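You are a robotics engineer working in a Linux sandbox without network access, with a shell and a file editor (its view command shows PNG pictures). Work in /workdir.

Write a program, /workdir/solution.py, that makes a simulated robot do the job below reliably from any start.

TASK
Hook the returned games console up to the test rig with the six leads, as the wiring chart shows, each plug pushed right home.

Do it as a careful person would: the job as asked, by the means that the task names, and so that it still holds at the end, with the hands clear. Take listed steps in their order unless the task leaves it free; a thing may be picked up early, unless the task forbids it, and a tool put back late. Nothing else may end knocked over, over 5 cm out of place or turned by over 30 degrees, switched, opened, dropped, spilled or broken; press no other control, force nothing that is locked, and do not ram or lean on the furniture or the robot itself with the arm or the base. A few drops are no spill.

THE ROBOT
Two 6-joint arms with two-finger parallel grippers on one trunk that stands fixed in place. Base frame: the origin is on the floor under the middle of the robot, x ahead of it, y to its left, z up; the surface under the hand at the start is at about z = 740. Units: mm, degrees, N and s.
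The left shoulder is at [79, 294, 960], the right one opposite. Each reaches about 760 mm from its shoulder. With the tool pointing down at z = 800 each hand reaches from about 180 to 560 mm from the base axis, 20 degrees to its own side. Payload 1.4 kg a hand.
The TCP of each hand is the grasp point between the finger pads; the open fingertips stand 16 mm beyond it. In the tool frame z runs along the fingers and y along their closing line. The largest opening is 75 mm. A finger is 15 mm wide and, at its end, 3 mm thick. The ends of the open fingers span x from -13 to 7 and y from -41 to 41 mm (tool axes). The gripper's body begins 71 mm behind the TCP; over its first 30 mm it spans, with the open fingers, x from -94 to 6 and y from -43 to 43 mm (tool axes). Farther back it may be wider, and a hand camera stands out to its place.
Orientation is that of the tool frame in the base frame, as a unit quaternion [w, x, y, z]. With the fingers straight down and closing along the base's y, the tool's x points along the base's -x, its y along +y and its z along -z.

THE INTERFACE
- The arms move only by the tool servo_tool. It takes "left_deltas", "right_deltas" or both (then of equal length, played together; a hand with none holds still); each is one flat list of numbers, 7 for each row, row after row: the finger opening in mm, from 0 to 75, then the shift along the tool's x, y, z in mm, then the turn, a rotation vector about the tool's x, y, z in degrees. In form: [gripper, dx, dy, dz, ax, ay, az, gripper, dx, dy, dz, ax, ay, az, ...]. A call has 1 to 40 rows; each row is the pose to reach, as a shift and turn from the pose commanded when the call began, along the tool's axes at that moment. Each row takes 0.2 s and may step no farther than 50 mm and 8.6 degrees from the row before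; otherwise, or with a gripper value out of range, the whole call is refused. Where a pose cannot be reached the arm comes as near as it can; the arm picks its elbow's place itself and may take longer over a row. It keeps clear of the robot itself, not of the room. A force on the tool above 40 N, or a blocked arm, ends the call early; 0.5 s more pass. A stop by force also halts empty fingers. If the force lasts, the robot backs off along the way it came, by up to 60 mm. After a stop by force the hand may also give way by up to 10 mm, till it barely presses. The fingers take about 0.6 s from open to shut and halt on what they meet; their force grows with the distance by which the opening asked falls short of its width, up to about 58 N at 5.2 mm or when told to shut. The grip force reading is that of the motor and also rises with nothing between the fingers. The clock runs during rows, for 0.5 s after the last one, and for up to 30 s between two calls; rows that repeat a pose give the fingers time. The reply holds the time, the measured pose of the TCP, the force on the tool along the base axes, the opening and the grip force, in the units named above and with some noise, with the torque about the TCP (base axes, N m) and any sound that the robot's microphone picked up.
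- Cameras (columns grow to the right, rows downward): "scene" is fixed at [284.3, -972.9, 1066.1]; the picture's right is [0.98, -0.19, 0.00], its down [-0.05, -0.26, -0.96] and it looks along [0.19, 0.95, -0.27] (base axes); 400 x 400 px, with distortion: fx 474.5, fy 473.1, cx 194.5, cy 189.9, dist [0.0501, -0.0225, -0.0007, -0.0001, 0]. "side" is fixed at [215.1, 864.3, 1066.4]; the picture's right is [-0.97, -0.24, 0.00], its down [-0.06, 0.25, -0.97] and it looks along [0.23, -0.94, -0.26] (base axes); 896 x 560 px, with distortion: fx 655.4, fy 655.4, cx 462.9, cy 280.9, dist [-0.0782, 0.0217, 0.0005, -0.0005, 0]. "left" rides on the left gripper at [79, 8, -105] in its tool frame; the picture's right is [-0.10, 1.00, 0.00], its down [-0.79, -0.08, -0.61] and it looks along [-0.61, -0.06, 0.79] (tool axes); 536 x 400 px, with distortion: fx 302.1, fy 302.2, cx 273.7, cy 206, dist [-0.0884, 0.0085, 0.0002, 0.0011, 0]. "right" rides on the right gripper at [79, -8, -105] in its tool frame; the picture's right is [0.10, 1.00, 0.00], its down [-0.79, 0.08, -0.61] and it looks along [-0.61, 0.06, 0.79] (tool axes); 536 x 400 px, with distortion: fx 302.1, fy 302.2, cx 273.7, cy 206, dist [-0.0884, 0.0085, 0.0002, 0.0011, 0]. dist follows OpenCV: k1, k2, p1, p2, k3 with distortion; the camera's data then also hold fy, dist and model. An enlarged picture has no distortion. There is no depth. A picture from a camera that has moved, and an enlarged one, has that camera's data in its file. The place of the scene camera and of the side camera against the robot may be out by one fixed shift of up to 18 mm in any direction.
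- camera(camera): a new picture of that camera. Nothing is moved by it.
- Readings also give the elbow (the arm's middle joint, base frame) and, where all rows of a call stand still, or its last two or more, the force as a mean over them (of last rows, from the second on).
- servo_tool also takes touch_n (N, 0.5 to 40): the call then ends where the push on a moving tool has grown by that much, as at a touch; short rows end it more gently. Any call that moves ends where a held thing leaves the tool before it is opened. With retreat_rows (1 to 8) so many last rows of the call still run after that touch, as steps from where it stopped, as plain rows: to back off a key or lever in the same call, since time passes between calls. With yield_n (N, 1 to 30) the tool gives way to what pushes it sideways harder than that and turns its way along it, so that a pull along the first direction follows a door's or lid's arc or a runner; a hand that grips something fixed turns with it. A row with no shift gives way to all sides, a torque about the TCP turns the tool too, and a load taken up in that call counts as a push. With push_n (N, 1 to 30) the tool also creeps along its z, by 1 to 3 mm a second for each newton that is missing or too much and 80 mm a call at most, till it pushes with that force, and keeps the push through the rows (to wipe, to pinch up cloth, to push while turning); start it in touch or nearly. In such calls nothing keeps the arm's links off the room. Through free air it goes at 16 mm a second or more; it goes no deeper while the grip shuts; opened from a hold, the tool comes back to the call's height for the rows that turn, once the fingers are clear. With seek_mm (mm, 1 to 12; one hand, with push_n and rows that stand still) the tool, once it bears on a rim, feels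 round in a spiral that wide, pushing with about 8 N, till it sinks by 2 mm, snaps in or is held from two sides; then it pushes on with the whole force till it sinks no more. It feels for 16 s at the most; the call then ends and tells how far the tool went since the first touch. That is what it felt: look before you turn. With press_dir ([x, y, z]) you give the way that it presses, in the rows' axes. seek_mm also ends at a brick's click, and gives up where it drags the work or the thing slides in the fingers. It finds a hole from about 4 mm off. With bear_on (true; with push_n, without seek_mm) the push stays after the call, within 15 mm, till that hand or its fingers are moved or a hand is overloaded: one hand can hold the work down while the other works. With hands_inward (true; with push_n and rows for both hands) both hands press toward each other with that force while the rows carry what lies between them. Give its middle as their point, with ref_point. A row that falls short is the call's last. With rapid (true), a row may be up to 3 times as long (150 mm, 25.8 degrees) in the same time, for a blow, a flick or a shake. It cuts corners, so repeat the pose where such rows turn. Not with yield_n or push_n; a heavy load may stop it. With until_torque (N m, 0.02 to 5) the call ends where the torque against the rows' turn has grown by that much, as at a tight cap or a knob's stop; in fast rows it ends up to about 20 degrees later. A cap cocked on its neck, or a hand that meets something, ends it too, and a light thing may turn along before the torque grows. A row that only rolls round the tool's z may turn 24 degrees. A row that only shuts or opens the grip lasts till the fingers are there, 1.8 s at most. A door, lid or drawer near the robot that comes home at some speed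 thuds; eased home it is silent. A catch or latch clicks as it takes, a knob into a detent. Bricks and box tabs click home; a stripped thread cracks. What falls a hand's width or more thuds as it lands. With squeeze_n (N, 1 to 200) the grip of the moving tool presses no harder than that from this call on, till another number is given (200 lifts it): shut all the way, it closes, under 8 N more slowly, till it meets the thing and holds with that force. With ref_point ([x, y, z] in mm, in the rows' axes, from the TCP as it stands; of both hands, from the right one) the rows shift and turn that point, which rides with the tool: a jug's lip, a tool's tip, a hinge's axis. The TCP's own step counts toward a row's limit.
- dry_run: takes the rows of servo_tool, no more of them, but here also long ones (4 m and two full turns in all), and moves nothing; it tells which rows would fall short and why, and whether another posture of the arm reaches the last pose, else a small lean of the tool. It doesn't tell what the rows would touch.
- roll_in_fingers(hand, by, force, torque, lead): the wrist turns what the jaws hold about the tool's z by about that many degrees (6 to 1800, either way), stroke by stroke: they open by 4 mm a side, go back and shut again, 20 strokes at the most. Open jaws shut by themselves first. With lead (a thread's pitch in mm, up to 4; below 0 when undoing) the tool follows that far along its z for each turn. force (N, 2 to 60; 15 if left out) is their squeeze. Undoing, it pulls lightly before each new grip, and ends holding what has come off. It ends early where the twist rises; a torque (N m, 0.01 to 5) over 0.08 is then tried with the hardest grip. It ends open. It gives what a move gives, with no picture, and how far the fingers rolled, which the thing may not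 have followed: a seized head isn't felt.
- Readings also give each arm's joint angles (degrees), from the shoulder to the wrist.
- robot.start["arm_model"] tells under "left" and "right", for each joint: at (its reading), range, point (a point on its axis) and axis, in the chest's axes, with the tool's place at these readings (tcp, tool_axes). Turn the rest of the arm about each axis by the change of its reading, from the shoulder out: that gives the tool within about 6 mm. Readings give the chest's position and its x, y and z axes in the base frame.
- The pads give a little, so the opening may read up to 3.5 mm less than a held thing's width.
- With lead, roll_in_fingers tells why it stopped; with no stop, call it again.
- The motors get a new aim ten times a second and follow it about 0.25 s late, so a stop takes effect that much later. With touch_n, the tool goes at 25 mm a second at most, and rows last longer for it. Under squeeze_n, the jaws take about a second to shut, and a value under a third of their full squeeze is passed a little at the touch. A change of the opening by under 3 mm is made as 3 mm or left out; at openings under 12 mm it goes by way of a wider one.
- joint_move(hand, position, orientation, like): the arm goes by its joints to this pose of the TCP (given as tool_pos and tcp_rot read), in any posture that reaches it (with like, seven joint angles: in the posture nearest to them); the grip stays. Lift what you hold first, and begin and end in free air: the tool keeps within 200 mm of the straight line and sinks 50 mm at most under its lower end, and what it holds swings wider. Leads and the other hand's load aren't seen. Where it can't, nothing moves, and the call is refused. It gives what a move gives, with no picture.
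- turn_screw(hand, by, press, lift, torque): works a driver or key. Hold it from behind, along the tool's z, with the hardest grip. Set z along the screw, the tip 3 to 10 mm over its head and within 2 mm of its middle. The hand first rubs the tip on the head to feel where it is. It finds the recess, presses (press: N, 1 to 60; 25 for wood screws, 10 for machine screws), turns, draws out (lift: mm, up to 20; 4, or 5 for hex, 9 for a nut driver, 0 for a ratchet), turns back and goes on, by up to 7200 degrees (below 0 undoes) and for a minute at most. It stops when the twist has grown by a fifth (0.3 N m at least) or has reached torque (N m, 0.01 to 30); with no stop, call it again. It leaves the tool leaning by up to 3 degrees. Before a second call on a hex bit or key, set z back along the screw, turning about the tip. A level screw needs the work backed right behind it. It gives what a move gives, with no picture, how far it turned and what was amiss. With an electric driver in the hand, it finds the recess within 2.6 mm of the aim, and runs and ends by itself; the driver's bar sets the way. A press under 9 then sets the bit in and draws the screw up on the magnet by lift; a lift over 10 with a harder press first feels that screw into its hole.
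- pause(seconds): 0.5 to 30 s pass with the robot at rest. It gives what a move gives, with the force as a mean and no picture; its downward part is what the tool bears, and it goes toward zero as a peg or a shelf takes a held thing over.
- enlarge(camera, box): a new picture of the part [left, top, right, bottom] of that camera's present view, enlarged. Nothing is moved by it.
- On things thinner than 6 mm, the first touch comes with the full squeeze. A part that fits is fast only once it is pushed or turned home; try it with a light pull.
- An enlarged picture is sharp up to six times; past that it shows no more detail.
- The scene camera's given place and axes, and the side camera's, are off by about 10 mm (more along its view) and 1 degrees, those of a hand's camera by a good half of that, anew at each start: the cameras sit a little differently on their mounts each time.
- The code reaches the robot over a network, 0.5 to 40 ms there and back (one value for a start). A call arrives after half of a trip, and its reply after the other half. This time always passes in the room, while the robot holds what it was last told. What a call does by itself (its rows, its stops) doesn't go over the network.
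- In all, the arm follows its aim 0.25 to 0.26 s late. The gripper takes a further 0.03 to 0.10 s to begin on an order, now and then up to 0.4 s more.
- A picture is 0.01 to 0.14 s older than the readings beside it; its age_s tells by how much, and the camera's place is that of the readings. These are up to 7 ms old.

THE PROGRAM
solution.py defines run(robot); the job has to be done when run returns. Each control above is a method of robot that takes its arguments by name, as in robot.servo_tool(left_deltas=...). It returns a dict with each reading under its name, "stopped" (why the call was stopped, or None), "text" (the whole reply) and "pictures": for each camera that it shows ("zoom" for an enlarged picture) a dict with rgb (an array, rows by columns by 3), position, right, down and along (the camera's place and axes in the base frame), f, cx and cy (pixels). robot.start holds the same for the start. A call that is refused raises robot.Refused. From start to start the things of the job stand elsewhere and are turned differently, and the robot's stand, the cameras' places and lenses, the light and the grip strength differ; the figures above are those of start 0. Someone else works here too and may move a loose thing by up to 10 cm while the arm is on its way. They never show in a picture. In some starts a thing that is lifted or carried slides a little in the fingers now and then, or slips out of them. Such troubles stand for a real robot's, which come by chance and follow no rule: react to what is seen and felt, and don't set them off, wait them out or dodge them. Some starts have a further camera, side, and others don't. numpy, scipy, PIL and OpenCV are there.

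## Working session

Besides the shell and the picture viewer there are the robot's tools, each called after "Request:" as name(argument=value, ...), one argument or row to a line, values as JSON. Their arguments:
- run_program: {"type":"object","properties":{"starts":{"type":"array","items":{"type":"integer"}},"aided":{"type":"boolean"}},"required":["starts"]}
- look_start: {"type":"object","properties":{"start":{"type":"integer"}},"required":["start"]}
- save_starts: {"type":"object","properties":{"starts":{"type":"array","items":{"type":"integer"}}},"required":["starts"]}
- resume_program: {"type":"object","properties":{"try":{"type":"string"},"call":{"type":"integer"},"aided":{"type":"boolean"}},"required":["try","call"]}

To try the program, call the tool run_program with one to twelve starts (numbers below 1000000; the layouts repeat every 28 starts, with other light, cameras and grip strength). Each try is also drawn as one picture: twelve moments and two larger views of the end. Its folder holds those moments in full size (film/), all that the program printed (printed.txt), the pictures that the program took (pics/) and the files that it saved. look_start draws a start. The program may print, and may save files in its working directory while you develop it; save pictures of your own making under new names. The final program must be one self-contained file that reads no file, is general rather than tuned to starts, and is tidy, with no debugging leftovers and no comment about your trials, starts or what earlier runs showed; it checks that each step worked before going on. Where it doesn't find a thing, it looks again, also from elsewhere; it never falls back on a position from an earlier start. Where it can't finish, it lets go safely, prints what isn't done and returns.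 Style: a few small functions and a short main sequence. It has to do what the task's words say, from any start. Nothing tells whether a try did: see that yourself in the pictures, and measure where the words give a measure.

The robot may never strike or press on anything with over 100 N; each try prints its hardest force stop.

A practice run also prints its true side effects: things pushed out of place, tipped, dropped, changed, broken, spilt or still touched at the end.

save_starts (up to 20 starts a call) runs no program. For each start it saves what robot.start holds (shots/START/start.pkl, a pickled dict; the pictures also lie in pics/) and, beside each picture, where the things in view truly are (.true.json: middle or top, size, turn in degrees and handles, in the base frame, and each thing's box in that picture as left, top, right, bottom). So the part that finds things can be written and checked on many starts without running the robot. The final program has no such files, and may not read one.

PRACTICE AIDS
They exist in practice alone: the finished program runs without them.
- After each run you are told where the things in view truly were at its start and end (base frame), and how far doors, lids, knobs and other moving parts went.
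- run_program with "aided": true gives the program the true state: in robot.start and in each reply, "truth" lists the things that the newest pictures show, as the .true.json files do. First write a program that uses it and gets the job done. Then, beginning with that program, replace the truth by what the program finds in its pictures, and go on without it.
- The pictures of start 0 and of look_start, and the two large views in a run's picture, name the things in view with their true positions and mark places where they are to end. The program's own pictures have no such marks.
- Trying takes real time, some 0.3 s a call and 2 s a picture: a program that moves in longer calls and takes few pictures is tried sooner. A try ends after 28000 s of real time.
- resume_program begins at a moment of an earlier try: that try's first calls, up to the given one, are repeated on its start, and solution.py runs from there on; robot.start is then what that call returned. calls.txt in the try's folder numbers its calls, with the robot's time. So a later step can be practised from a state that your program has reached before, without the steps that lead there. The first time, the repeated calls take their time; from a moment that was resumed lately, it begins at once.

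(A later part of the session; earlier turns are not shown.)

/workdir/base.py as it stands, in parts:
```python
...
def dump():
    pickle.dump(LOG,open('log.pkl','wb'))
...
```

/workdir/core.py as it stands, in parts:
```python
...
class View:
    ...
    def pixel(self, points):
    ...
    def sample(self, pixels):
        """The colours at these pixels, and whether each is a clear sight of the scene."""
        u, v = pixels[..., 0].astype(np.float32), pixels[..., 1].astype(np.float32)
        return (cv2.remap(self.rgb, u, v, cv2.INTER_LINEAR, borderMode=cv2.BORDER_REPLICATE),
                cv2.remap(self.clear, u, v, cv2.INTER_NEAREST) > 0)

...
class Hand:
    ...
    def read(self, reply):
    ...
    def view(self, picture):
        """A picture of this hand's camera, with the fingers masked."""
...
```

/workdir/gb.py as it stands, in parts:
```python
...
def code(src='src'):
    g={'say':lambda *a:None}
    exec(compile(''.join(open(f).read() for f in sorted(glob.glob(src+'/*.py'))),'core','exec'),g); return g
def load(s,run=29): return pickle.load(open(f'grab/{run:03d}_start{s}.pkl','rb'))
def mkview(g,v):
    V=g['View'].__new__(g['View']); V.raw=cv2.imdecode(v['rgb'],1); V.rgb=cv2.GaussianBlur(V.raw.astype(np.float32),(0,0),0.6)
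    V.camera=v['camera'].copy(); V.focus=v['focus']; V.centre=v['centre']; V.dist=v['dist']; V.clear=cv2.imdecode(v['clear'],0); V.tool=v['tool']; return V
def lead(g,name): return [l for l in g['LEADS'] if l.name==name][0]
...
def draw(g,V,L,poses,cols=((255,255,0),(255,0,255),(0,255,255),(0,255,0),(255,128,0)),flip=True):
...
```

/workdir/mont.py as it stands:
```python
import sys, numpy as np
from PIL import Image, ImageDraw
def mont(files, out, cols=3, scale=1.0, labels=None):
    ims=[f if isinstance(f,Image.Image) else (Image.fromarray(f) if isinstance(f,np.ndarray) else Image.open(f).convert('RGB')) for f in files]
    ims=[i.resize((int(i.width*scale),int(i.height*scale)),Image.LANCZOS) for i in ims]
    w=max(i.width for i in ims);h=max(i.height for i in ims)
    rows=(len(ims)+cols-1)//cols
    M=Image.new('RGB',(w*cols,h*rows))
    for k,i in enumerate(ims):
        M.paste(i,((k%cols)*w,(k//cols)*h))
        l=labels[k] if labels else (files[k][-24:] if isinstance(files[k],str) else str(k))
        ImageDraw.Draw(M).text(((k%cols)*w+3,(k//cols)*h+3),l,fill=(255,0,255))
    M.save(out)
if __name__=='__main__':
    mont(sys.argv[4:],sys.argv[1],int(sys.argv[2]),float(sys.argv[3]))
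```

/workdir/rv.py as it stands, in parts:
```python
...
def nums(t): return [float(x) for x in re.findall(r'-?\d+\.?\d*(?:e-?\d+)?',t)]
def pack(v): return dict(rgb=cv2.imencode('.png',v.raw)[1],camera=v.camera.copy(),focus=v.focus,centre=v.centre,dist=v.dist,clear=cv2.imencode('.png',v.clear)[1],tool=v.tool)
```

```bash
cd /workdir && cat > t106.py <<'E'
import sys,pickle
from gb import *; from rv import *
g=code()
S=pickle.load(open('grab/pick.set','rb')); print(len(S),S[0].keys(),sorted({e['run'][:3] for e in S}))
for d in sorted(glob.glob('runs/04[13]*')):
    d=d[5:]; R=Rec(g,d); last=None
    for n,t in R.log:
        if t.startswith('plug ['): last=(n,nums(t))
        if t.startswith('== ') and t.split()[1] not in('room','again'):
            m,x=last; v=R.view(m); L=lead(g,t.split()[1])
            P=g['pose'](x[:3],(0,0,x[3]))@g['pose'](turn=(x[4],0,0))
            P=g['fit_plug'](v,L,P,(2,2,2,2,2,2),g['steps'](),R.hands[L.hand].bench)[0]
            S.append(dict(run=d,n=m,lead=L.name,view=pack(v),plug=P,bench=R.hands[L.hand].bench))
pickle.dump([{k:e[k] for k in('run','n','lead','view','plug','bench')} for e in S],open('grab/pick2.set','wb')); print(len(S))
E
timeout 570 python3 t106.py; cat > t107.py <<'E'
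from gb import *
g=code(); S=pickle.load(open('grab/pick2.set','rb'))
def over(view, lead, plug, bench):
    length, width, height = lead.body
    xs, ys = g['grid'](np.arange(-length, 0, 0.5), np.arange(-width / 2, width / 2, 0.5))
    colours = view.sample(view.pixel(g['apply'](plug, np.stack([xs, ys, 0 * xs + height / 2], -1))))[0]
    likes=[g['likeness'](colours, other, bench) for other in g['LEADS'] if other is not lead] if lead in g['PLAIN'] else [1-g['likeness'](colours,lead,bench)]
    likes = [cv2.blur(np.float32(l), (7, 7)) for l in likes]
    return (np.max(likes, 0)[3:-3] > 0.7).any(0).mean()
for e in S:
    a=mkview(g,e['view']),lead(g,e['lead']),e['plug'],e['bench']; e['o']=g['cable_over'](*a); e['s']=over(*a)
S.sort(key=lambda e:-max(e['s'],e['o']))
mont([draw(g,mkview(g,e['view']),lead(g,e['lead']),[e['plug']]) for e in S[:30]],'tmp/a.png',6,0.45,[f"{e['run'][1:]} {e['n']} {e['o']:.2f} {e['s']:.2f}" for e in S[:30]])
E
python3 t107.py
```

```text
672 dict_keys(['run', 'n', 'lead', 'what', 'plug', 'view', 'bench', 'plug2', 'view2', 'view3']) ['034', '037', '038', '039']
988
```

View /workdir/tmp/a.png

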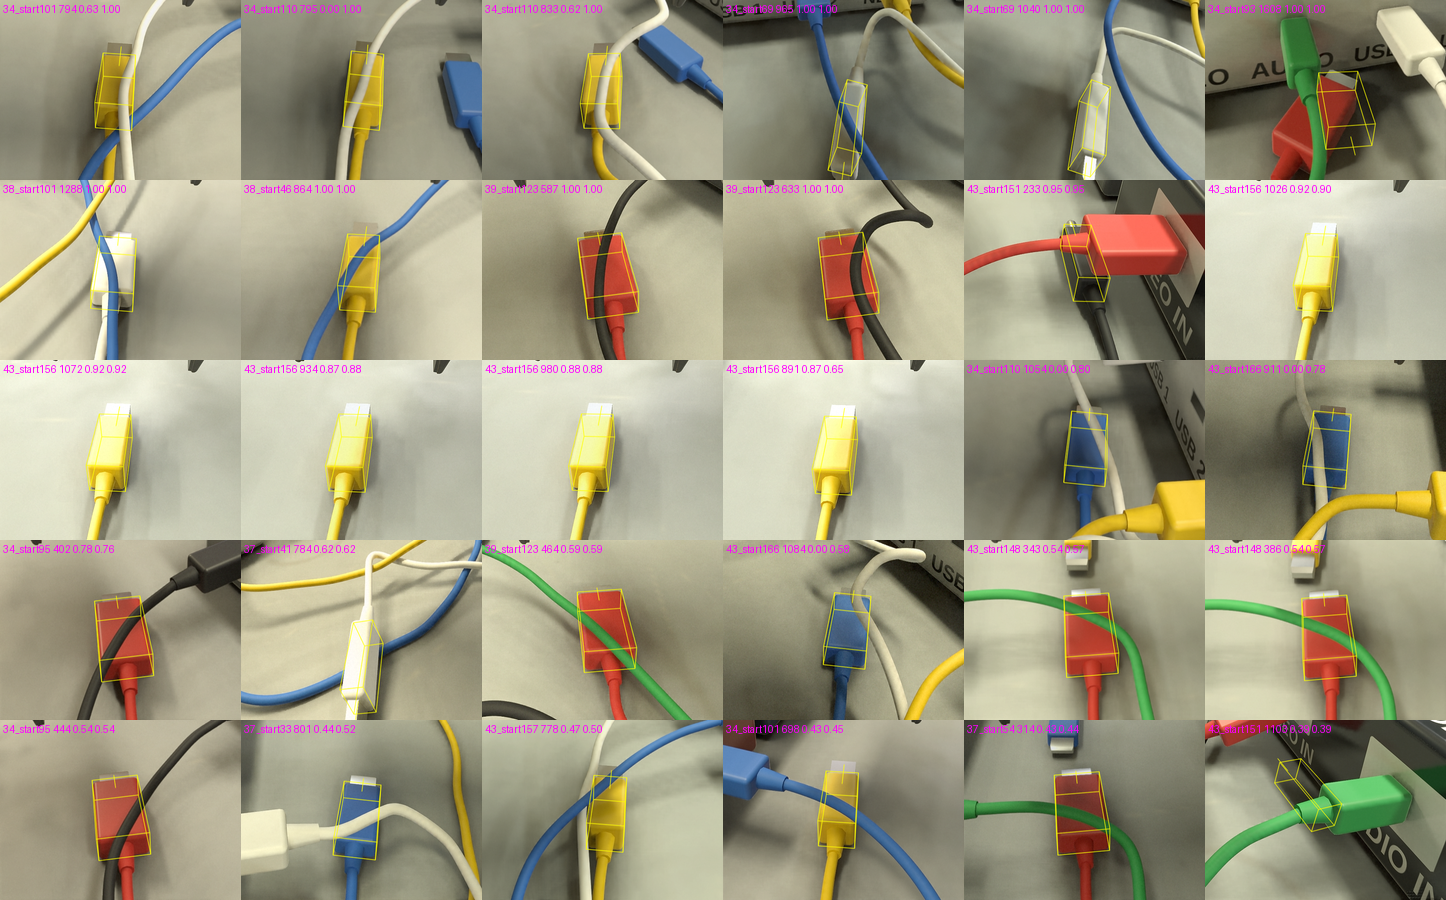

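```bash
cd /workdir && python3 - <<'E'
s=open('t107.py').read()
a=s.index("    likes = [cv2.blur"); b=s.index("for e in S:")
s=s[:a]+'''    widths = (np.max(likes, 0) > 0.6).sum(0) / 2
    return ((widths > 3) & (widths < 8)).mean()
'''+s[b:]
s=s.replace("-max(e['s'],e['o'])","-e['s']").replace("S[:30]","S[:36]")
open('t107.py','w').write(s)
E
python3 t107.py
```

```text
(no output)
```

View /workdir/tmp/a.png

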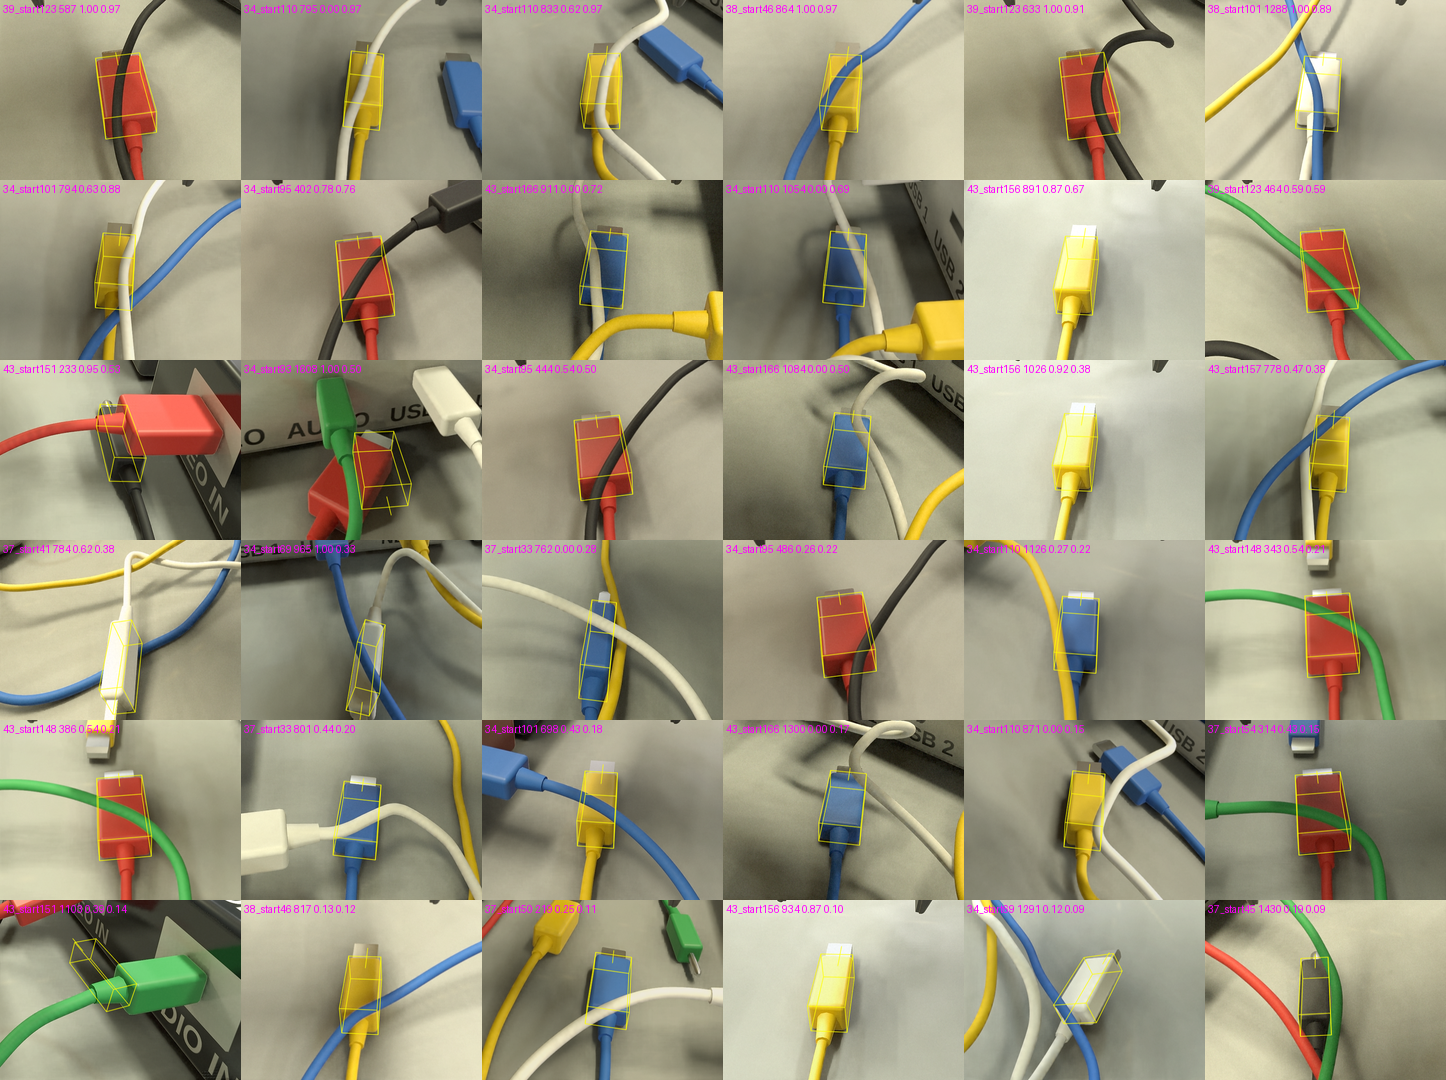

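```bash
cd /workdir && cat > t108.py <<'E'
import glob,re
from rv import nums
n=0;N=0
for f in sorted(glob.glob('runs/03[789]_*/log.txt')+glob.glob('runs/04[13]_*/log.txt')):
    seq=[]; what=''
    for l in open(f):
        t=l.split('] ',1)[1].strip()
        if t.startswith('=='): seq=[]; what=' '.join(t.split()[1:3])
        if t.startswith('PECK'): x=nums(t); seq.append('(%.1f %.1f %.1f)'%tuple(x[2:5]))
        if t.startswith('PUSH'): seq.append('P')
        if t.startswith('DONE'):
            N+=1
            if sum(s!='P' for s in seq)>1: n+=1; print(f[5:-8],what,' '.join(seq)[:150],t.split()[1])
print(n,N)
E
python3 t108.py
```

```text
037_start32 white DRIVE (-0.8 0.3 0.5) (-2.3 0.8 -0.6) (-1.5 -0.3 -1.6) (-1.8 0.1 1.3) (-1.0 1.3 2.9) (-1.2 -0.7 -1.1) False
037_start40 black DC (2.2 -0.8 -4.3) (2.9 -1.0 1.9) P P P P False
037_start40 black DC (-0.2 0.0 -2.0) (0.3 -0.2 0.3) (0.6 0.7 -1.2) P (0.4 0.4 2.6) (0.1 1.5 -0.5) (0.0 -1.1 0.6) False
037_start40 white DRIVE (-2.1 -0.7 -1.3) (-1.1 -0.2 -1.9) (-0.7 0.2 -2.5) (-0.8 0.2 -0.2) (-1.0 1.0 0.0) (-0.8 -0.8 0.5) False
037_start40 white USB (-0.6 0.4 -0.4) (0.2 0.4 -1.8) (0.3 1.7 -1.3) (2.6 0.3 1.5) P P True
037_start40 white DRIVE (-2.4 -0.6 -2.4) (-2.6 -0.5 -1.8) (-2.8 -0.7 -4.5) (0.4 0.1 2.3) P True
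037_start41 white USB (0.2 -0.3 1.1) (2.2 0.4 1.5) P P P P True
037_start45 red VIDEO (0.7 -1.9 0.5) P (2.6 -0.5 0.2) P P True
037_start45 white DRIVE (-1.5 0.9 -0.6) (-1.3 -0.2 -1.0) (-1.1 0.0 -0.7) (-0.7 -0.9 -0.1) (-0.7 1.4 0.8) (-1.0 -0.1 1.1) False
037_start45 white DRIVE (3.5 1.1 1.5) P P P P P (4.3 0.6 8.8) (4.1 0.6 8.3) (3.0 -0.1 6.5) (1.3 0.5 4.3) (1.6 -4.0 2.1) False
037_start46 yellow NET (-0.0 -0.1 -0.3) (-0.2 0.5 -1.0) (-0.0 0.2 -1.4) (-0.1 -0.3 1.1) (6.1 1.7 0.7) P P True
037_start46 yellow NET (-0.4 -0.5 0.1) (-0.1 -0.3 0.7) (5.4 1.4 0.3) P True
037_start46 red VIDEO (1.1 0.5 -0.7) P (0.8 0.2 0.8) P (3.5 -1.4 -0.2) P True
037_start50 yellow NET (1.0 -1.4 -0.4) P (4.9 0.7 1.3) P True
037_start55 white DRIVE (-2.8 -0.4 -1.0) (-2.0 -0.7 -1.2) (-1.4 -0.4 -1.7) (-1.2 0.3 1.5) (-1.1 2.0 2.0) (-0.9 -0.9 1.8) False
037_start55 white DRIVE (-2.1 -0.3 -1.4) (-1.2 -0.1 -1.3) (-0.0 0.4 -1.2) (-0.5 -0.1 -0.0) (2.3 1.6 0.9) P True
037_start55 blue USB (-0.7 0.3 -1.5) (2.9 0.5 1.1) P True
037_start65 red VIDEO (-0.8 1.1 -2.6) (-0.3 0.4 -1.9) (1.8 -0.3 1.2) P True
037_start65 blue STICK (-1.3 -0.7 -0.8) (3.2 -0.1 0.9) P True
038_start101 yellow NET (2.1 -0.9 0.1) P P (0.8 -0.7 0.0) P (1.1 0.3 2.1) P False
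038_start40 white USB (-0.2 -0.7 -0.3) (0.1 -0.6 0.1) (2.1 0.1 0.3) P P P True
038_start40 yellow NET (4.7 0.1 4.0) (2.4 0.3 4.4) (4.1 0.2 2.1) P True
038_start41 white USB (-0.6 -0.2 -2.3) (1.9 0.1 -0.1) P P True
038_start46 red VIDEO (0.3 0.5 1.1) (0.4 0.6 0.0) (3.8 -0.9 -0.3) P True
038_start46 yellow NET (-0.3 -0.2 -1.1) (0.2 -0.0 -0.5) (6.6 1.6 1.6) P P True
038_start69 yellow NET (0.2 -1.4 -0.5) (7.1 1.0 -0.2) P True
039_start112 yellow NET (6.0 0.6 3.9) (3.9 0.8 4.6) (2.8 -2.1 3.1) (-1.5 0.3 -3.8) (4.7 0.7 1.7) P P True
039_start112 white DRIVE (-0.4 0.1 -2.3) (3.0 -0.3 0.3) P P True
039_start115 yellow NET (1.1 -1.6 -0.1) P (6.9 0.8 0.9) P P True
039_start123 red VIDEO (-0.0 -1.8 0.2) (-0.2 -1.1 -0.3) (0.5 -0.6 1.8) P P P True
039_start123 red VIDEO (-0.1 -1.7 0.5) (1.9 -0.1 0.3) P P P True
039_start130 blue USB (-0.3 -0.6 -2.3) (3.9 1.1 1.0) P True
039_start134 white DRIVE (-1.2 0.7 -2.5) (1.8 0.4 0.2) P True
039_start134 blue STICK (0.4 -1.4 1.6) P (4.8 0.7 0.5) P True
039_start134 yellow NET (-0.2 -1.9 0.2) (7.3 0.4 1.7) P True
039_start136 white USB (-0.5 0.6 -2.7) (-0.3 2.3 -0.8) (3.0 0.8 0.6) P P True
039_start136 blue USB (-0.3 2.1 0.4) (2.7 0.2 0.4) P P P True
039_start138 white USB (-0.5 -0.3 0.7) (0.5 0.1 -0.7) P P True
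041_start118 white USB (-0.9 0.0 -2.0) (2.3 0.2 0.2) P P True
041_start121 white USB (-0.4 -0.6 -1.8) (2.1 0.1 0.5) P P True
041_start125 green AUDIO (-0.7 0.3 0.9) (0.3 0.8 -0.5) (1.2 0.7 0.5) P (0.9 0.3 -0.8) P (1.2 2.9 0.1) P False
041_start125 green AUDIO (0.5 1.8 0.7) P (0.3 0.9 -0.4) (0.4 -0.6 1.4) (0.3 1.8 -0.9) (-0.1 2.2 -0.3) (0.5 -0.2 0.5) P True
041_start125 green AUDIO (-0.9 0.5 -0.8) (-0.6 0.4 0.2) (-0.7 0.0 1.5) (-0.7 -0.4 -0.9) (-0.8 2.4 -0.5) (-0.5 -1.3 0.1) False
041_start125 green AUDIO (-0.7 1.0 0.8) (-0.5 0.1 -0.1) (-0.7 0.4 1.0) (-0.5 0.7 -1.1) (-0.8 2.0 -1.0) (-0.7 -0.5 -0.7) False
041_start125 green AUDIO (-0.5 0.2 -0.9) (-0.3 1.0 -1.6) (-0.2 0.4 -0.2) (-0.3 1.1 -0.8) (0.0 0.7 -1.0) (4.9 -3.0 1.1) P P P True
041_start125 red VIDEO (-0.0 0.7 0.4) (0.1 0.6 0.9) (-0.0 -0.2 0.4) (0.5 0.2 1.2) P (0.5 1.9 -2.0) P (2.8 -1.8 0.1) P P True
041_start125 red VIDEO (0.9 0.2 1.3) P (0.5 -0.7 -0.3) P (0.1 -0.2 1.9) (0.7 -0.0 -1.9) P False
041_start125 red VIDEO (0.8 -0.4 1.7) P (0.4 -0.2 2.2) (0.4 0.2 -1.4) P (0.2 -0.6 -2.2) (0.4 0.8 0.3) (3.0 -2.3 0.3) P P True
041_start125 black DC (0.8 0.7 1.6) P (-0.1 0.2 1.7) (3.9 -2.8 0.1) P True
041_start139 white DRIVE (-0.7 -0.5 0.5) (-0.1 -0.2 0.2) (1.7 1.1 1.4) P True
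041_start139 blue USB (-0.7 0.1 -1.4) (3.1 0.4 1.4) P True
041_start139 yellow NET (0.1 0.9 -3.9) (-0.3 0.1 -4.5) (7.1 0.9 1.7) P True
043_start154 white DRIVE (-0.1 -0.8 -0.5) (-0.5 -0.2 -1.2) (2.0 1.4 -0.8) P True
043_start156 green AUDIO (-0.4 -1.8 1.5) (8.4 0.1 -0.3) P P True
043_start156 white USB (-0.9 0.9 1.7) (2.1 0.3 -0.9) P True
043_start157 yellow NET (-1.3 -0.5 -0.7) (7.2 -0.0 -0.7) P True
043_start158 white USB (-0.0 -0.9 2.3) (2.0 1.2 1.8) P P True
043_start166 blue USB (-0.1 4.7 1.0) (0.1 3.6 1.7) (0.1 3.6 2.2) (0.4 2.9 -0.1) P (0.8 4.4 0.7) (0.2 2.7 0.9) False
043_start166 blue USB (0.6 3.3 1.4) (0.8 3.2 0.7) P (0.6 3.1 2.5) (0.9 3.1 -0.9) P (0.9 4.6 0.3) (0.9 2.9 1.2) P False
043_start166 blue USB (-0.3 3.7 0.9) (0.1 3.2 1.3) (0.3 2.7 1.5) (0.2 2.4 -0.3) (0.4 4.0 1.3) (0.8 1.4 0.4) P P P P P True
60 744
```

```bash
cd /workdir; ls; wc -l src/*; cat mk.sh
```

```text
__pycache__
a5.py
ba.py
ba2.py
base.py
core.py
dbg.py
ds.py
ds2.py
ds3.py
ds4.py
ds5.py
dv.py
e1.py
e10.py
e11.py
e12.py
e13.py
e14.py
e14b.py
e15.py
e16.py
e2.py
e3.py
e4.py
e5.py
e6.py
e7.py
e8.py
e8_base.py
e9.py
ed.py
ev.sh
gb.py
grab
grab.py
harness.py
lg.py
lg.sh
lint.py
lv.sh
mk.sh
mkt.sh
mkx.sh
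mont.py
o1.py
o2.py
o3.py
ov.py
pics
pv.py
rp.py
runs
rv.py
sh.py
shots
sm.py
sol029.py
sol034.py
sol038.py
sol039.py
sol041.py
sol043.py
solution.py
src
src_old1
src_old2
src_old3
src_old4
src_old5
src_old6
src_old7
src_old8
src_old9
start0
sv.py
t1.py
t10.py
t100.py
t101.py
t102.py
t103.py
t104.py
t105.py
t106.py
t107.py
t108.py
t11.py
t12.py
t13.py
t14.py
t15.py
t16.py
t17.py
t18.py
t19.py
t2.py
t20.py
t21.py
t22.py
t23.py
t24.py
t25.py
t26.py
t27.py
t28.py
t29.py
t3.py
t30.py
t31.py
t32.py
t33.py
t34.py
t35.py
t36.py
t37.py
t38.py
t39.py
t3a.py
t4.py
t40.py
t41.py
t42.py
t43.py
t44.py
t45.py
t46.py
t47.py
t48.py
t49.py
t5.py
t50.py
t51.py
t52.py
t53.py
t54.py
t55.py
t56.py
t57.py
t58.py
t59.py
t6.py
t60.py
t61.py
t62.py
t63.py
t64.py
t65.py
t66.py
t67.py
t68.py
t69.py
t7.py
t70.py
t71.py
t72.py
t73.py
t74.py
t75.py
t76.py
t77.py
t78.py
t79.py
t8.py
t80.py
t81.py
t82.py
t83.py
t84.py
t85.py
t86.py
t87.py
t88.py
t89.py
t9.py
t90.py
t91.py
t92.py
t93.py
t94.py
t95.py
t96.py
t97.py
t98.py
t99.py
tmp
tr.py
vw.py
x1.py
x2.sh
x_common.py
  100 src/a_head.py
   56 src/b_view.py
  144 src/c_face.py
  136 src/d_plug.py
   62 src/d_spot.py
  201 src/e_hand.py
  140 src/f_find.py
  181 src/g_pick.py
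  239 src/h_dock.py
  207 src/z_main.py
 1466 total
cat src/[a-y]_*.py > core.py
if [ "$1" = final ]; then cat core.py src/z_main.py | grep -v '# DEV$' > solution.py; exit; fi
cat core.py ${1:-src/z_main.py} harness.py > solution.py
if [ -n "$2" ]; then echo "REPLAY=('/workdir/runs/$2',$3)" >> solution.py; fi
python3 -m py_compile solution.py
```

```bash
cd /workdir; cat src/a_head.py src/b_view.py src/c_face.py
```

```text
"""Wire the games console to the test rig with the six leads.

Lengths are in mm, angles in degrees, poses are 4 x 4 matrices.  A plug's frame has its origin in the middle of the
body's front, x toward the tip and z up.  A socket's frame has its origin on the box's face, x into the box, z up.
"""
import itertools
from collections import namedtuple
from contextlib import suppress

import cv2
import numpy as np
from PIL import Image, ImageDraw, ImageFont
from scipy.spatial.transform import Rotation

Lead = namedtuple("Lead", "name hand body tip hole cable glow")
Socket = namedtuple("Socket", "face y lead label light_label")

# body: length, width, height; tip: its length; hole: width and height, or a diameter; cable: its length;
# glow: by how much the light on a held plug's upper edge makes it look higher than it is
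BLACK = Lead("black", "left", (32, 13, 13), 10, (7.0,), 370, 0)
RED = Lead("red", "left", (34, 21, 12), 9, (15.6, 6.1), 366, 0.4)
GREEN = Lead("green", "left", (28, 12, 12), 14, (4.9,), 288, 0.4)
WHITE = Lead("white", "right", (32, 17, 10), 9, (13.8, 6.2), 280, 0.8)
BLUE = Lead("blue", "right", (32, 17, 10), 9, (13.8, 6.2), 370, 0.5)
YELLOW = Lead("yellow", "right", (30, 15, 14), 14, (13.5, 9.6), 375, 0.4)
LEADS = (BLACK, RED, GREEN, WHITE, BLUE, YELLOW)
PLAIN = (BLACK, WHITE)

# The wiring chart, with each socket's place along the console's face or along the row of the rig's boxes.
SOCKETS = (
    Socket("console", 115, BLACK, "DC IN", False), Socket("rig", 412, BLACK, "DC OUT", True),
    Socket("console", 69, RED, "VIDEO", False), Socket("rig", 307.2, RED, "VIDEO IN", True),
    Socket("console", 23, GREEN, "AUDIO", False), Socket("rig", 232, GREEN, "AUDIO IN", True),
    Socket("console", -23, WHITE, "USB 1", False), Socket("rig", -210.2, WHITE, "DRIVE", False),
    Socket("console", -69, BLUE, "USB 2", False), Socket("rig", -310, BLUE, "STICK", True),
    Socket("console", -115, YELLOW, "NET", False), Socket("rig", -412, YELLOW, "NET IN", True),
)
LETTER_WIDTH = {" ": 3.26, "I": 3.26, "1": 6.55, "2": 6.55, "T": 7.2, "E": 7.85, "S": 7.85, "V": 7.85, "O": 9.15}
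# Stretches of the console's top edge and ends, which no plug hides: y and z of their middles, and of their normals.
CONSOLE_EDGES = ([(y, 23.9, 0, 1) for y in range(-135, 136, 30)]
                 + [(148.7 * side, z, side, 0) for side in (-1, 1) for z in (-16, -4, 8)])
BENCH = 740
SOCKET_HEIGHT = 34


class Setback(Exception):
    """A step didn't work out."""


class Crowded(Setback):
    """A plug can't be gripped where it lies."""


def check(condition, trouble, kind=Setback):
    if not condition:
        raise kind(trouble)


# ---------------------------------------------------------------- geometry

def pose(shift=(0, 0, 0), turn=(0, 0, 0)):
    T = np.eye(4)
    T[:3, :3] = Rotation.from_rotvec(np.radians(turn)).as_matrix()
    T[:3, 3] = shift
    return T


def offset(A, B):
    """The shift and turn that lead from pose A to pose B, in A's axes."""
    D = np.linalg.solve(A, B)
    return np.r_[D[:3, 3], np.degrees(Rotation.from_matrix(D[:3, :3]).as_rotvec())]


def moved(T, step):
    return T @ pose(step[:3], step[3:])


def apply(T, points):
    return np.asarray(points, float) @ T[:3, :3].T + T[:3, 3]


def unit(v):
    return v / (np.linalg.norm(v, axis=-1, keepdims=True) + 1e-12)


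def heading(T):
    return np.degrees(np.arctan2(T[1, 0], T[0, 0]))


def roll_of(T):
    return np.degrees(np.arctan2(T[2, 1], T[2, 2]))


def ticks(middle, half, step):
    return middle - step * np.arange(-round(half / step), round(half / step) + 1)


def grid(us, vs):
    return np.meshgrid(np.asarray(us, float), np.asarray(vs, float))


# ---------------------------------------------------------------- pictures

class View:
    """A picture with its camera, and a mask of what hides the scene in it."""

    def __init__(self, picture):
        self.rgb = cv2.GaussianBlur(picture["rgb"].astype(np.float32), (0, 0), 0.6)
        axes = Rotation.from_matrix(np.array([picture[k] for k in ("right", "down", "along")]).T)
        self.camera = pose(picture["position"], np.degrees(axes.as_rotvec()))
        self.focus = np.array([picture["f"], picture.get("fy", picture["f"])])
        self.centre = np.array([picture["cx"], picture["cy"]])
        self.dist = np.asarray(picture.get("dist", np.zeros(5)), float)
        self.clear = np.ones(self.rgb.shape[:2], np.uint8)

    @property
    def eye(self):
        return self.camera[:3, 3]

    def pixel(self, points):
        d = (points - self.eye) @ self.camera[:3, :3]
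        x, y = np.moveaxis(np.clip(d[..., :2] / np.maximum(d[..., 2:], 1), -1.8, 1.8), -1, 0)
        k1, k2, p1, p2, _ = self.dist
        r2 = x * x + y * y
        k = 1 + k1 * r2 + k2 * r2 * r2
        bent = [x * k + 2 * p1 * x * y + p2 * (r2 + 2 * x * x), y * k + 2 * p2 * x * y + p1 * (r2 + 2 * y * y)]
        return np.stack(bent, -1) * self.focus + self.centre

    def scale(self, point):
        """Pixels to the millimetre at that point."""
        return self.focus[0] / ((point - self.eye) @ self.camera[:3, 2])

    def sample(self, pixels):
        """The colours at these pixels, and whether each is a clear sight of the scene."""
        u, v = pixels[..., 0].astype(np.float32), pixels[..., 1].astype(np.float32)
        return (cv2.remap(self.rgb, u, v, cv2.INTER_LINEAR, borderMode=cv2.BORDER_REPLICATE),
                cv2.remap(self.clear, u, v, cv2.INTER_NEAREST) > 0)

    def hide(self, corners):
        """Mask the convex solid with these corners."""
        cv2.fillConvexPoly(self.clear, cv2.convexHull(np.round(self.pixel(corners)).astype(np.int32)), 0)


def solve_pose(view, start, prior, spread, points, pixels, normals, noise):
    """The pose near the prior at which each model point lies on its pixel, as measured along its normal."""
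    def misses(x):
        return ((view.pixel(apply(moved(prior, x), points)) - pixels) * normals).sum(1) / noise

    x = offset(prior, start)
    for width in (30, 10, 5, 3, 2, 2):
        r = misses(x)
        J = np.array([misses(x + 0.01 * e) - r for e in np.eye(6)]).T / 0.01
        weighted = J.T / (1 + (r / width) ** 2)
        x = x - np.linalg.solve(weighted @ J + np.diag(np.power(spread, -2.0)), weighted @ r + x / np.square(spread))
    return moved(prior, x), np.abs(misses(x))


# ---------------------------------------------------------------- the boxes' faces

LABEL_MARK, PLUG_MARK = -20, 4  # how high over its hole a socket's label is, and the front edge of a plug in it


def draw_socket(socket):
    """How a socket looks with its label and plate: 10 pixels to the mm, the hole at column 400 and row 300."""
    tile = np.full((700, 800), 190 if socket.face == "console" else 80 if socket.light_label else 150, np.uint8)
    if socket.face == "rig":
        tile[300 - 124:300 + 125, 400 - 191:400 + 192] = 200
    half = np.round(np.array(socket.lead.hole) * 5).astype(int)
    if len(half) == 1:
        cv2.circle(tile, (400, 300), int(half[0]), 60, -1)
    else:
        tile[300 - half[1]:301 + half[1], 400 - half[0]:401 + half[0]] = 60
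    ink = Image.new("L", tile.shape[::-1])
    widths = [10 * LETTER_WIDTH.get(letter, 8.5) for letter in socket.label]
    for letter, left, width in zip(socket.label, 397 - sum(widths) / 2 + np.cumsum([0] + widths), widths):
        ImageDraw.Draw(ink).text((left + width / 2, 541), letter, 255, ImageFont.load_default(110), "ms", stroke_width=3)
    return np.float32(tile + np.asarray(ink) / 255 * ((200.0 if socket.light_label else 50.0) - tile))


TILES = {socket: draw_socket(socket) for socket in SOCKETS}


def marks(socket):
    """Patches by which a socket is known, as (y, z, half width, half height) from its hole."""
    half = sum(LETTER_WIDTH.get(letter, 8.5) for letter in socket.label) / 2
    found = [(0, 0, socket.lead.hole[0] / 2 + 3, socket.lead.hole[-1] / 2 + 3)]
    found += [(y, LABEL_MARK, 7, 6) for y in np.linspace(4 - half, half - 4, int(half / 4.2) + 1)]
    if socket.face == "rig":
        found += [(17 * i, 10 * k, 6, 5) for i in (-1, 1) for k in (-1, 1)]
    return found


def masked_match(image, seen, patch):
    """The correlation of a patch with the seen part of an image at each shift."""
    def slide(a, b):
        return cv2.matchTemplate(a, b, cv2.TM_CCORR)

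    m = seen.astype(np.float32)
    image, patch, ones = (image - image.mean()) * m, patch - patch.mean(), np.ones_like(patch)
    n = slide(m, ones) + 1e-3
    a, b = slide(image, ones), slide(m, patch)
    image_spread = np.maximum(slide(image * image, ones) - a * a / n, 0) + 2 * n
    patch_spread = np.maximum(slide(m, patch * patch) - b * b / n, 1e-3)
    enough = (n > 0.55 * patch.size) & (patch_spread > 0.55 * (patch * patch).sum())
    return np.where(enough, (slide(image, patch) - a * b / n) / np.sqrt(image_spread * patch_spread), -1)


def face_window(view, frame, mark, reach, step):
    """The colours round a mark's place on a face, seen square on, and which of them are in clear sight."""
    y, z, wide, high = mark
    ys, zs = grid(ticks(y, wide + reach, step), ticks(z, high + reach, step))
    return view.sample(view.pixel(apply(frame, np.stack([0 * ys, ys, zs], -1))))


def best_shift(image, seen, patch, step, least):
    """How far from the image's middle the patch is found, and how like it is there, or None."""
    score = masked_match(image, seen, patch)
    row, col = np.unravel_index(score.argmax(), score.shape)
    near = score[row - 1:row + 2, col - 1:col + 2]
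    if score[row, col] < least or near.shape != (3, 3) or near.min() < 0:
        return None
    peak = [0.5 * (a - c) / (a - 2 * b + c - 1e-9) for a, b, c in (near[1], near[:, 1])]
    return *(step * (np.array(score.shape[::-1]) // 2 - (col, row) - peak)), score[row, col]


def match_mark(view, frame, socket, mark, reach, step):
    """How far from its supposed place on the face a socket's mark is seen, and how like it is, or None."""
    (y, z, wide, high), (colours, seen) = mark, face_window(view, frame, mark, reach, step)
    if seen.sum() * step ** 2 < 2 * wide * high:
        return None
    us, vs = grid(400 - 10 * ticks(y, wide, step), 300 - 10 * ticks(z, high, step))
    blur = 10 * max(1.2 / view.scale(frame[:3, 3]) ** 1.3, 0.6 * step)
    patch = cv2.remap(cv2.GaussianBlur(TILES[socket], (0, 0), min(blur, 15)), np.float32(us), np.float32(vs), 1)
    return best_shift(cv2.GaussianBlur(colours[..., 1], (0, 0), 0.5), seen, patch, step, 0.62 if z else 0.88)


def match_seated(view, frame, lead, reach, step):
    """The same for the front of a brightly coloured plug that sits in the socket."""
    mark = 0, PLUG_MARK, lead.body[1] / 2 + 5, 7
    colours, seen = face_window(view, frame, mark, reach, step)
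    if lead in PLAIN or not seen.any():
        return None
    eye, solid = apply(np.linalg.inv(frame), view.eye), body_corners(lead, -0.15)
    shadow = eye[1:] + (solid - eye)[:, 1:] * eye[0] / (eye[0] - solid[:, :1])
    half = np.round(np.divide(mark[2:], step)).astype(int)
    hull = cv2.convexHull(np.int32(16 * ((mark[:2] - shadow) / step + half)))
    patch = cv2.GaussianBlur(cv2.fillConvexPoly(np.zeros(2 * half[::-1] + 1, np.float32), hull, 1, shift=4), (0, 0), 1)
    return best_shift(np.float32(100 * likeness(colours, lead, np.median(colours[seen], 0))), seen, patch, step, 0.85)


def agreeing(matches, slack):
    """The best set of matches that one shift, with a slight turn and scale, explains."""
    own = matches[:, 0] + 1j * matches[:, 1]
    seen = own + matches[:, 2] + 1j * matches[:, 3]
    apart, seen_apart = own - own[:, None], seen - seen[:, None]
    stretch = (seen_apart + 1e-6) / (apart + 1e-6)
    fits = abs(stretch[..., None] * apart[:, None] - seen_apart[:, None]) < slack + 0.02 * abs(apart[:, None])
    fits = (fits & (abs(stretch - 1) < 0.08 * slack)[..., None]).reshape(-1, len(own))
    return matches[fits[(fits @ (matches[:, 4] - 0.5)).argmax()]]


def match_edges(view, frame, socket, reach):
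    """For the console's edges that are seen near their places: the point, its pixel, the normal there and the noise."""
    across, along = grid(np.arange(-reach, reach, 0.2), range(-5, 6))
    for y, z, *normal in CONSOLE_EDGES if socket.face == "console" else ():
        point, normal, way = np.array([(0, y - socket.y, z), (0, *normal), (0, *normal[::-1])])
        colours, seen = view.sample(view.pixel(apply(frame, point + across[..., None] * normal + along[..., None] * way)))
        slope = np.gradient(np.log(np.median(colours[..., 1], 0) + 10), 0.2)
        slope = slope if normal[2] else abs(slope)
        if seen.all() and slope.max() > 0.08 and 3 < slope.argmax() < len(slope) - 4:
            weight = np.maximum(slope - 0.6 * slope.max(), 0) * (abs(across[0] - across[0, slope.argmax()]) < 2)
            pixel, farther = view.pixel(apply(frame, point + weight @ across[0] / weight.sum() * normal + [0 * way, way]))
            noise = view.scale(apply(frame, point)) * (0.3 if normal[2] else 0.6)
            yield point, pixel, unit((farther - pixel)[::-1] * (1, -1)), noise


def match_marks(view, frame, socket, reach, step):
    """For the marks that agree on a face, twice each: the point, its pixel, a direction and the noise along it."""
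    found = []
    for other in (other for other in SOCKETS if other.face == socket.face):
        y, own = other.y - socket.y, frame @ pose((0, other.y - socket.y, 0))
        matches = [(y + mark[0], mark[1], match_mark(view, own, other, mark, reach, step)) for mark in marks(other)]
        matches += [(y, PLUG_MARK, match_seated(view, own, other.lead, reach, step))] * (other is not socket)
        found += [(y, z, *match) for y, z, match in matches if match]
    for y, z, dy, dz, _ in agreeing(np.array(found), 3 * step) if len(found) > 1 else ():
        noise = view.scale(apply(frame, (0, y, z))) * {LABEL_MARK: 1.1 * step, PLUG_MARK: 0.8}.get(z, 0.35 * step)
        for direction in np.eye(2):
            yield (-0.5 * (z == 0), y, z), view.pixel(apply(frame, (0, y + dy, z + dz))), direction, noise


def fit_socket(view, socket, prior, spread, reach):
    """A socket's pose within reach of the prior, by all the marks on its face, and how many of them agree."""
    frame = prior
    for reach, step in ((reach, 0.6), (min(reach, 6), 0.5), (2, 0.3)):
        marked = list(match_marks(view, frame, socket, reach, step))
        if not marked:
            return prior, 0
        edges = list(match_edges(view, frame, socket, min(reach + 1, 6))) if reach <= 8 else []
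        frame, misses = solve_pose(view, frame, prior, spread, *map(np.array, zip(*marked, *edges)))
    return frame, (misses[:len(marked)].reshape(-1, 2).max(1) < 3).sum() + (misses[len(marked):] < 2).sum() // 3
```

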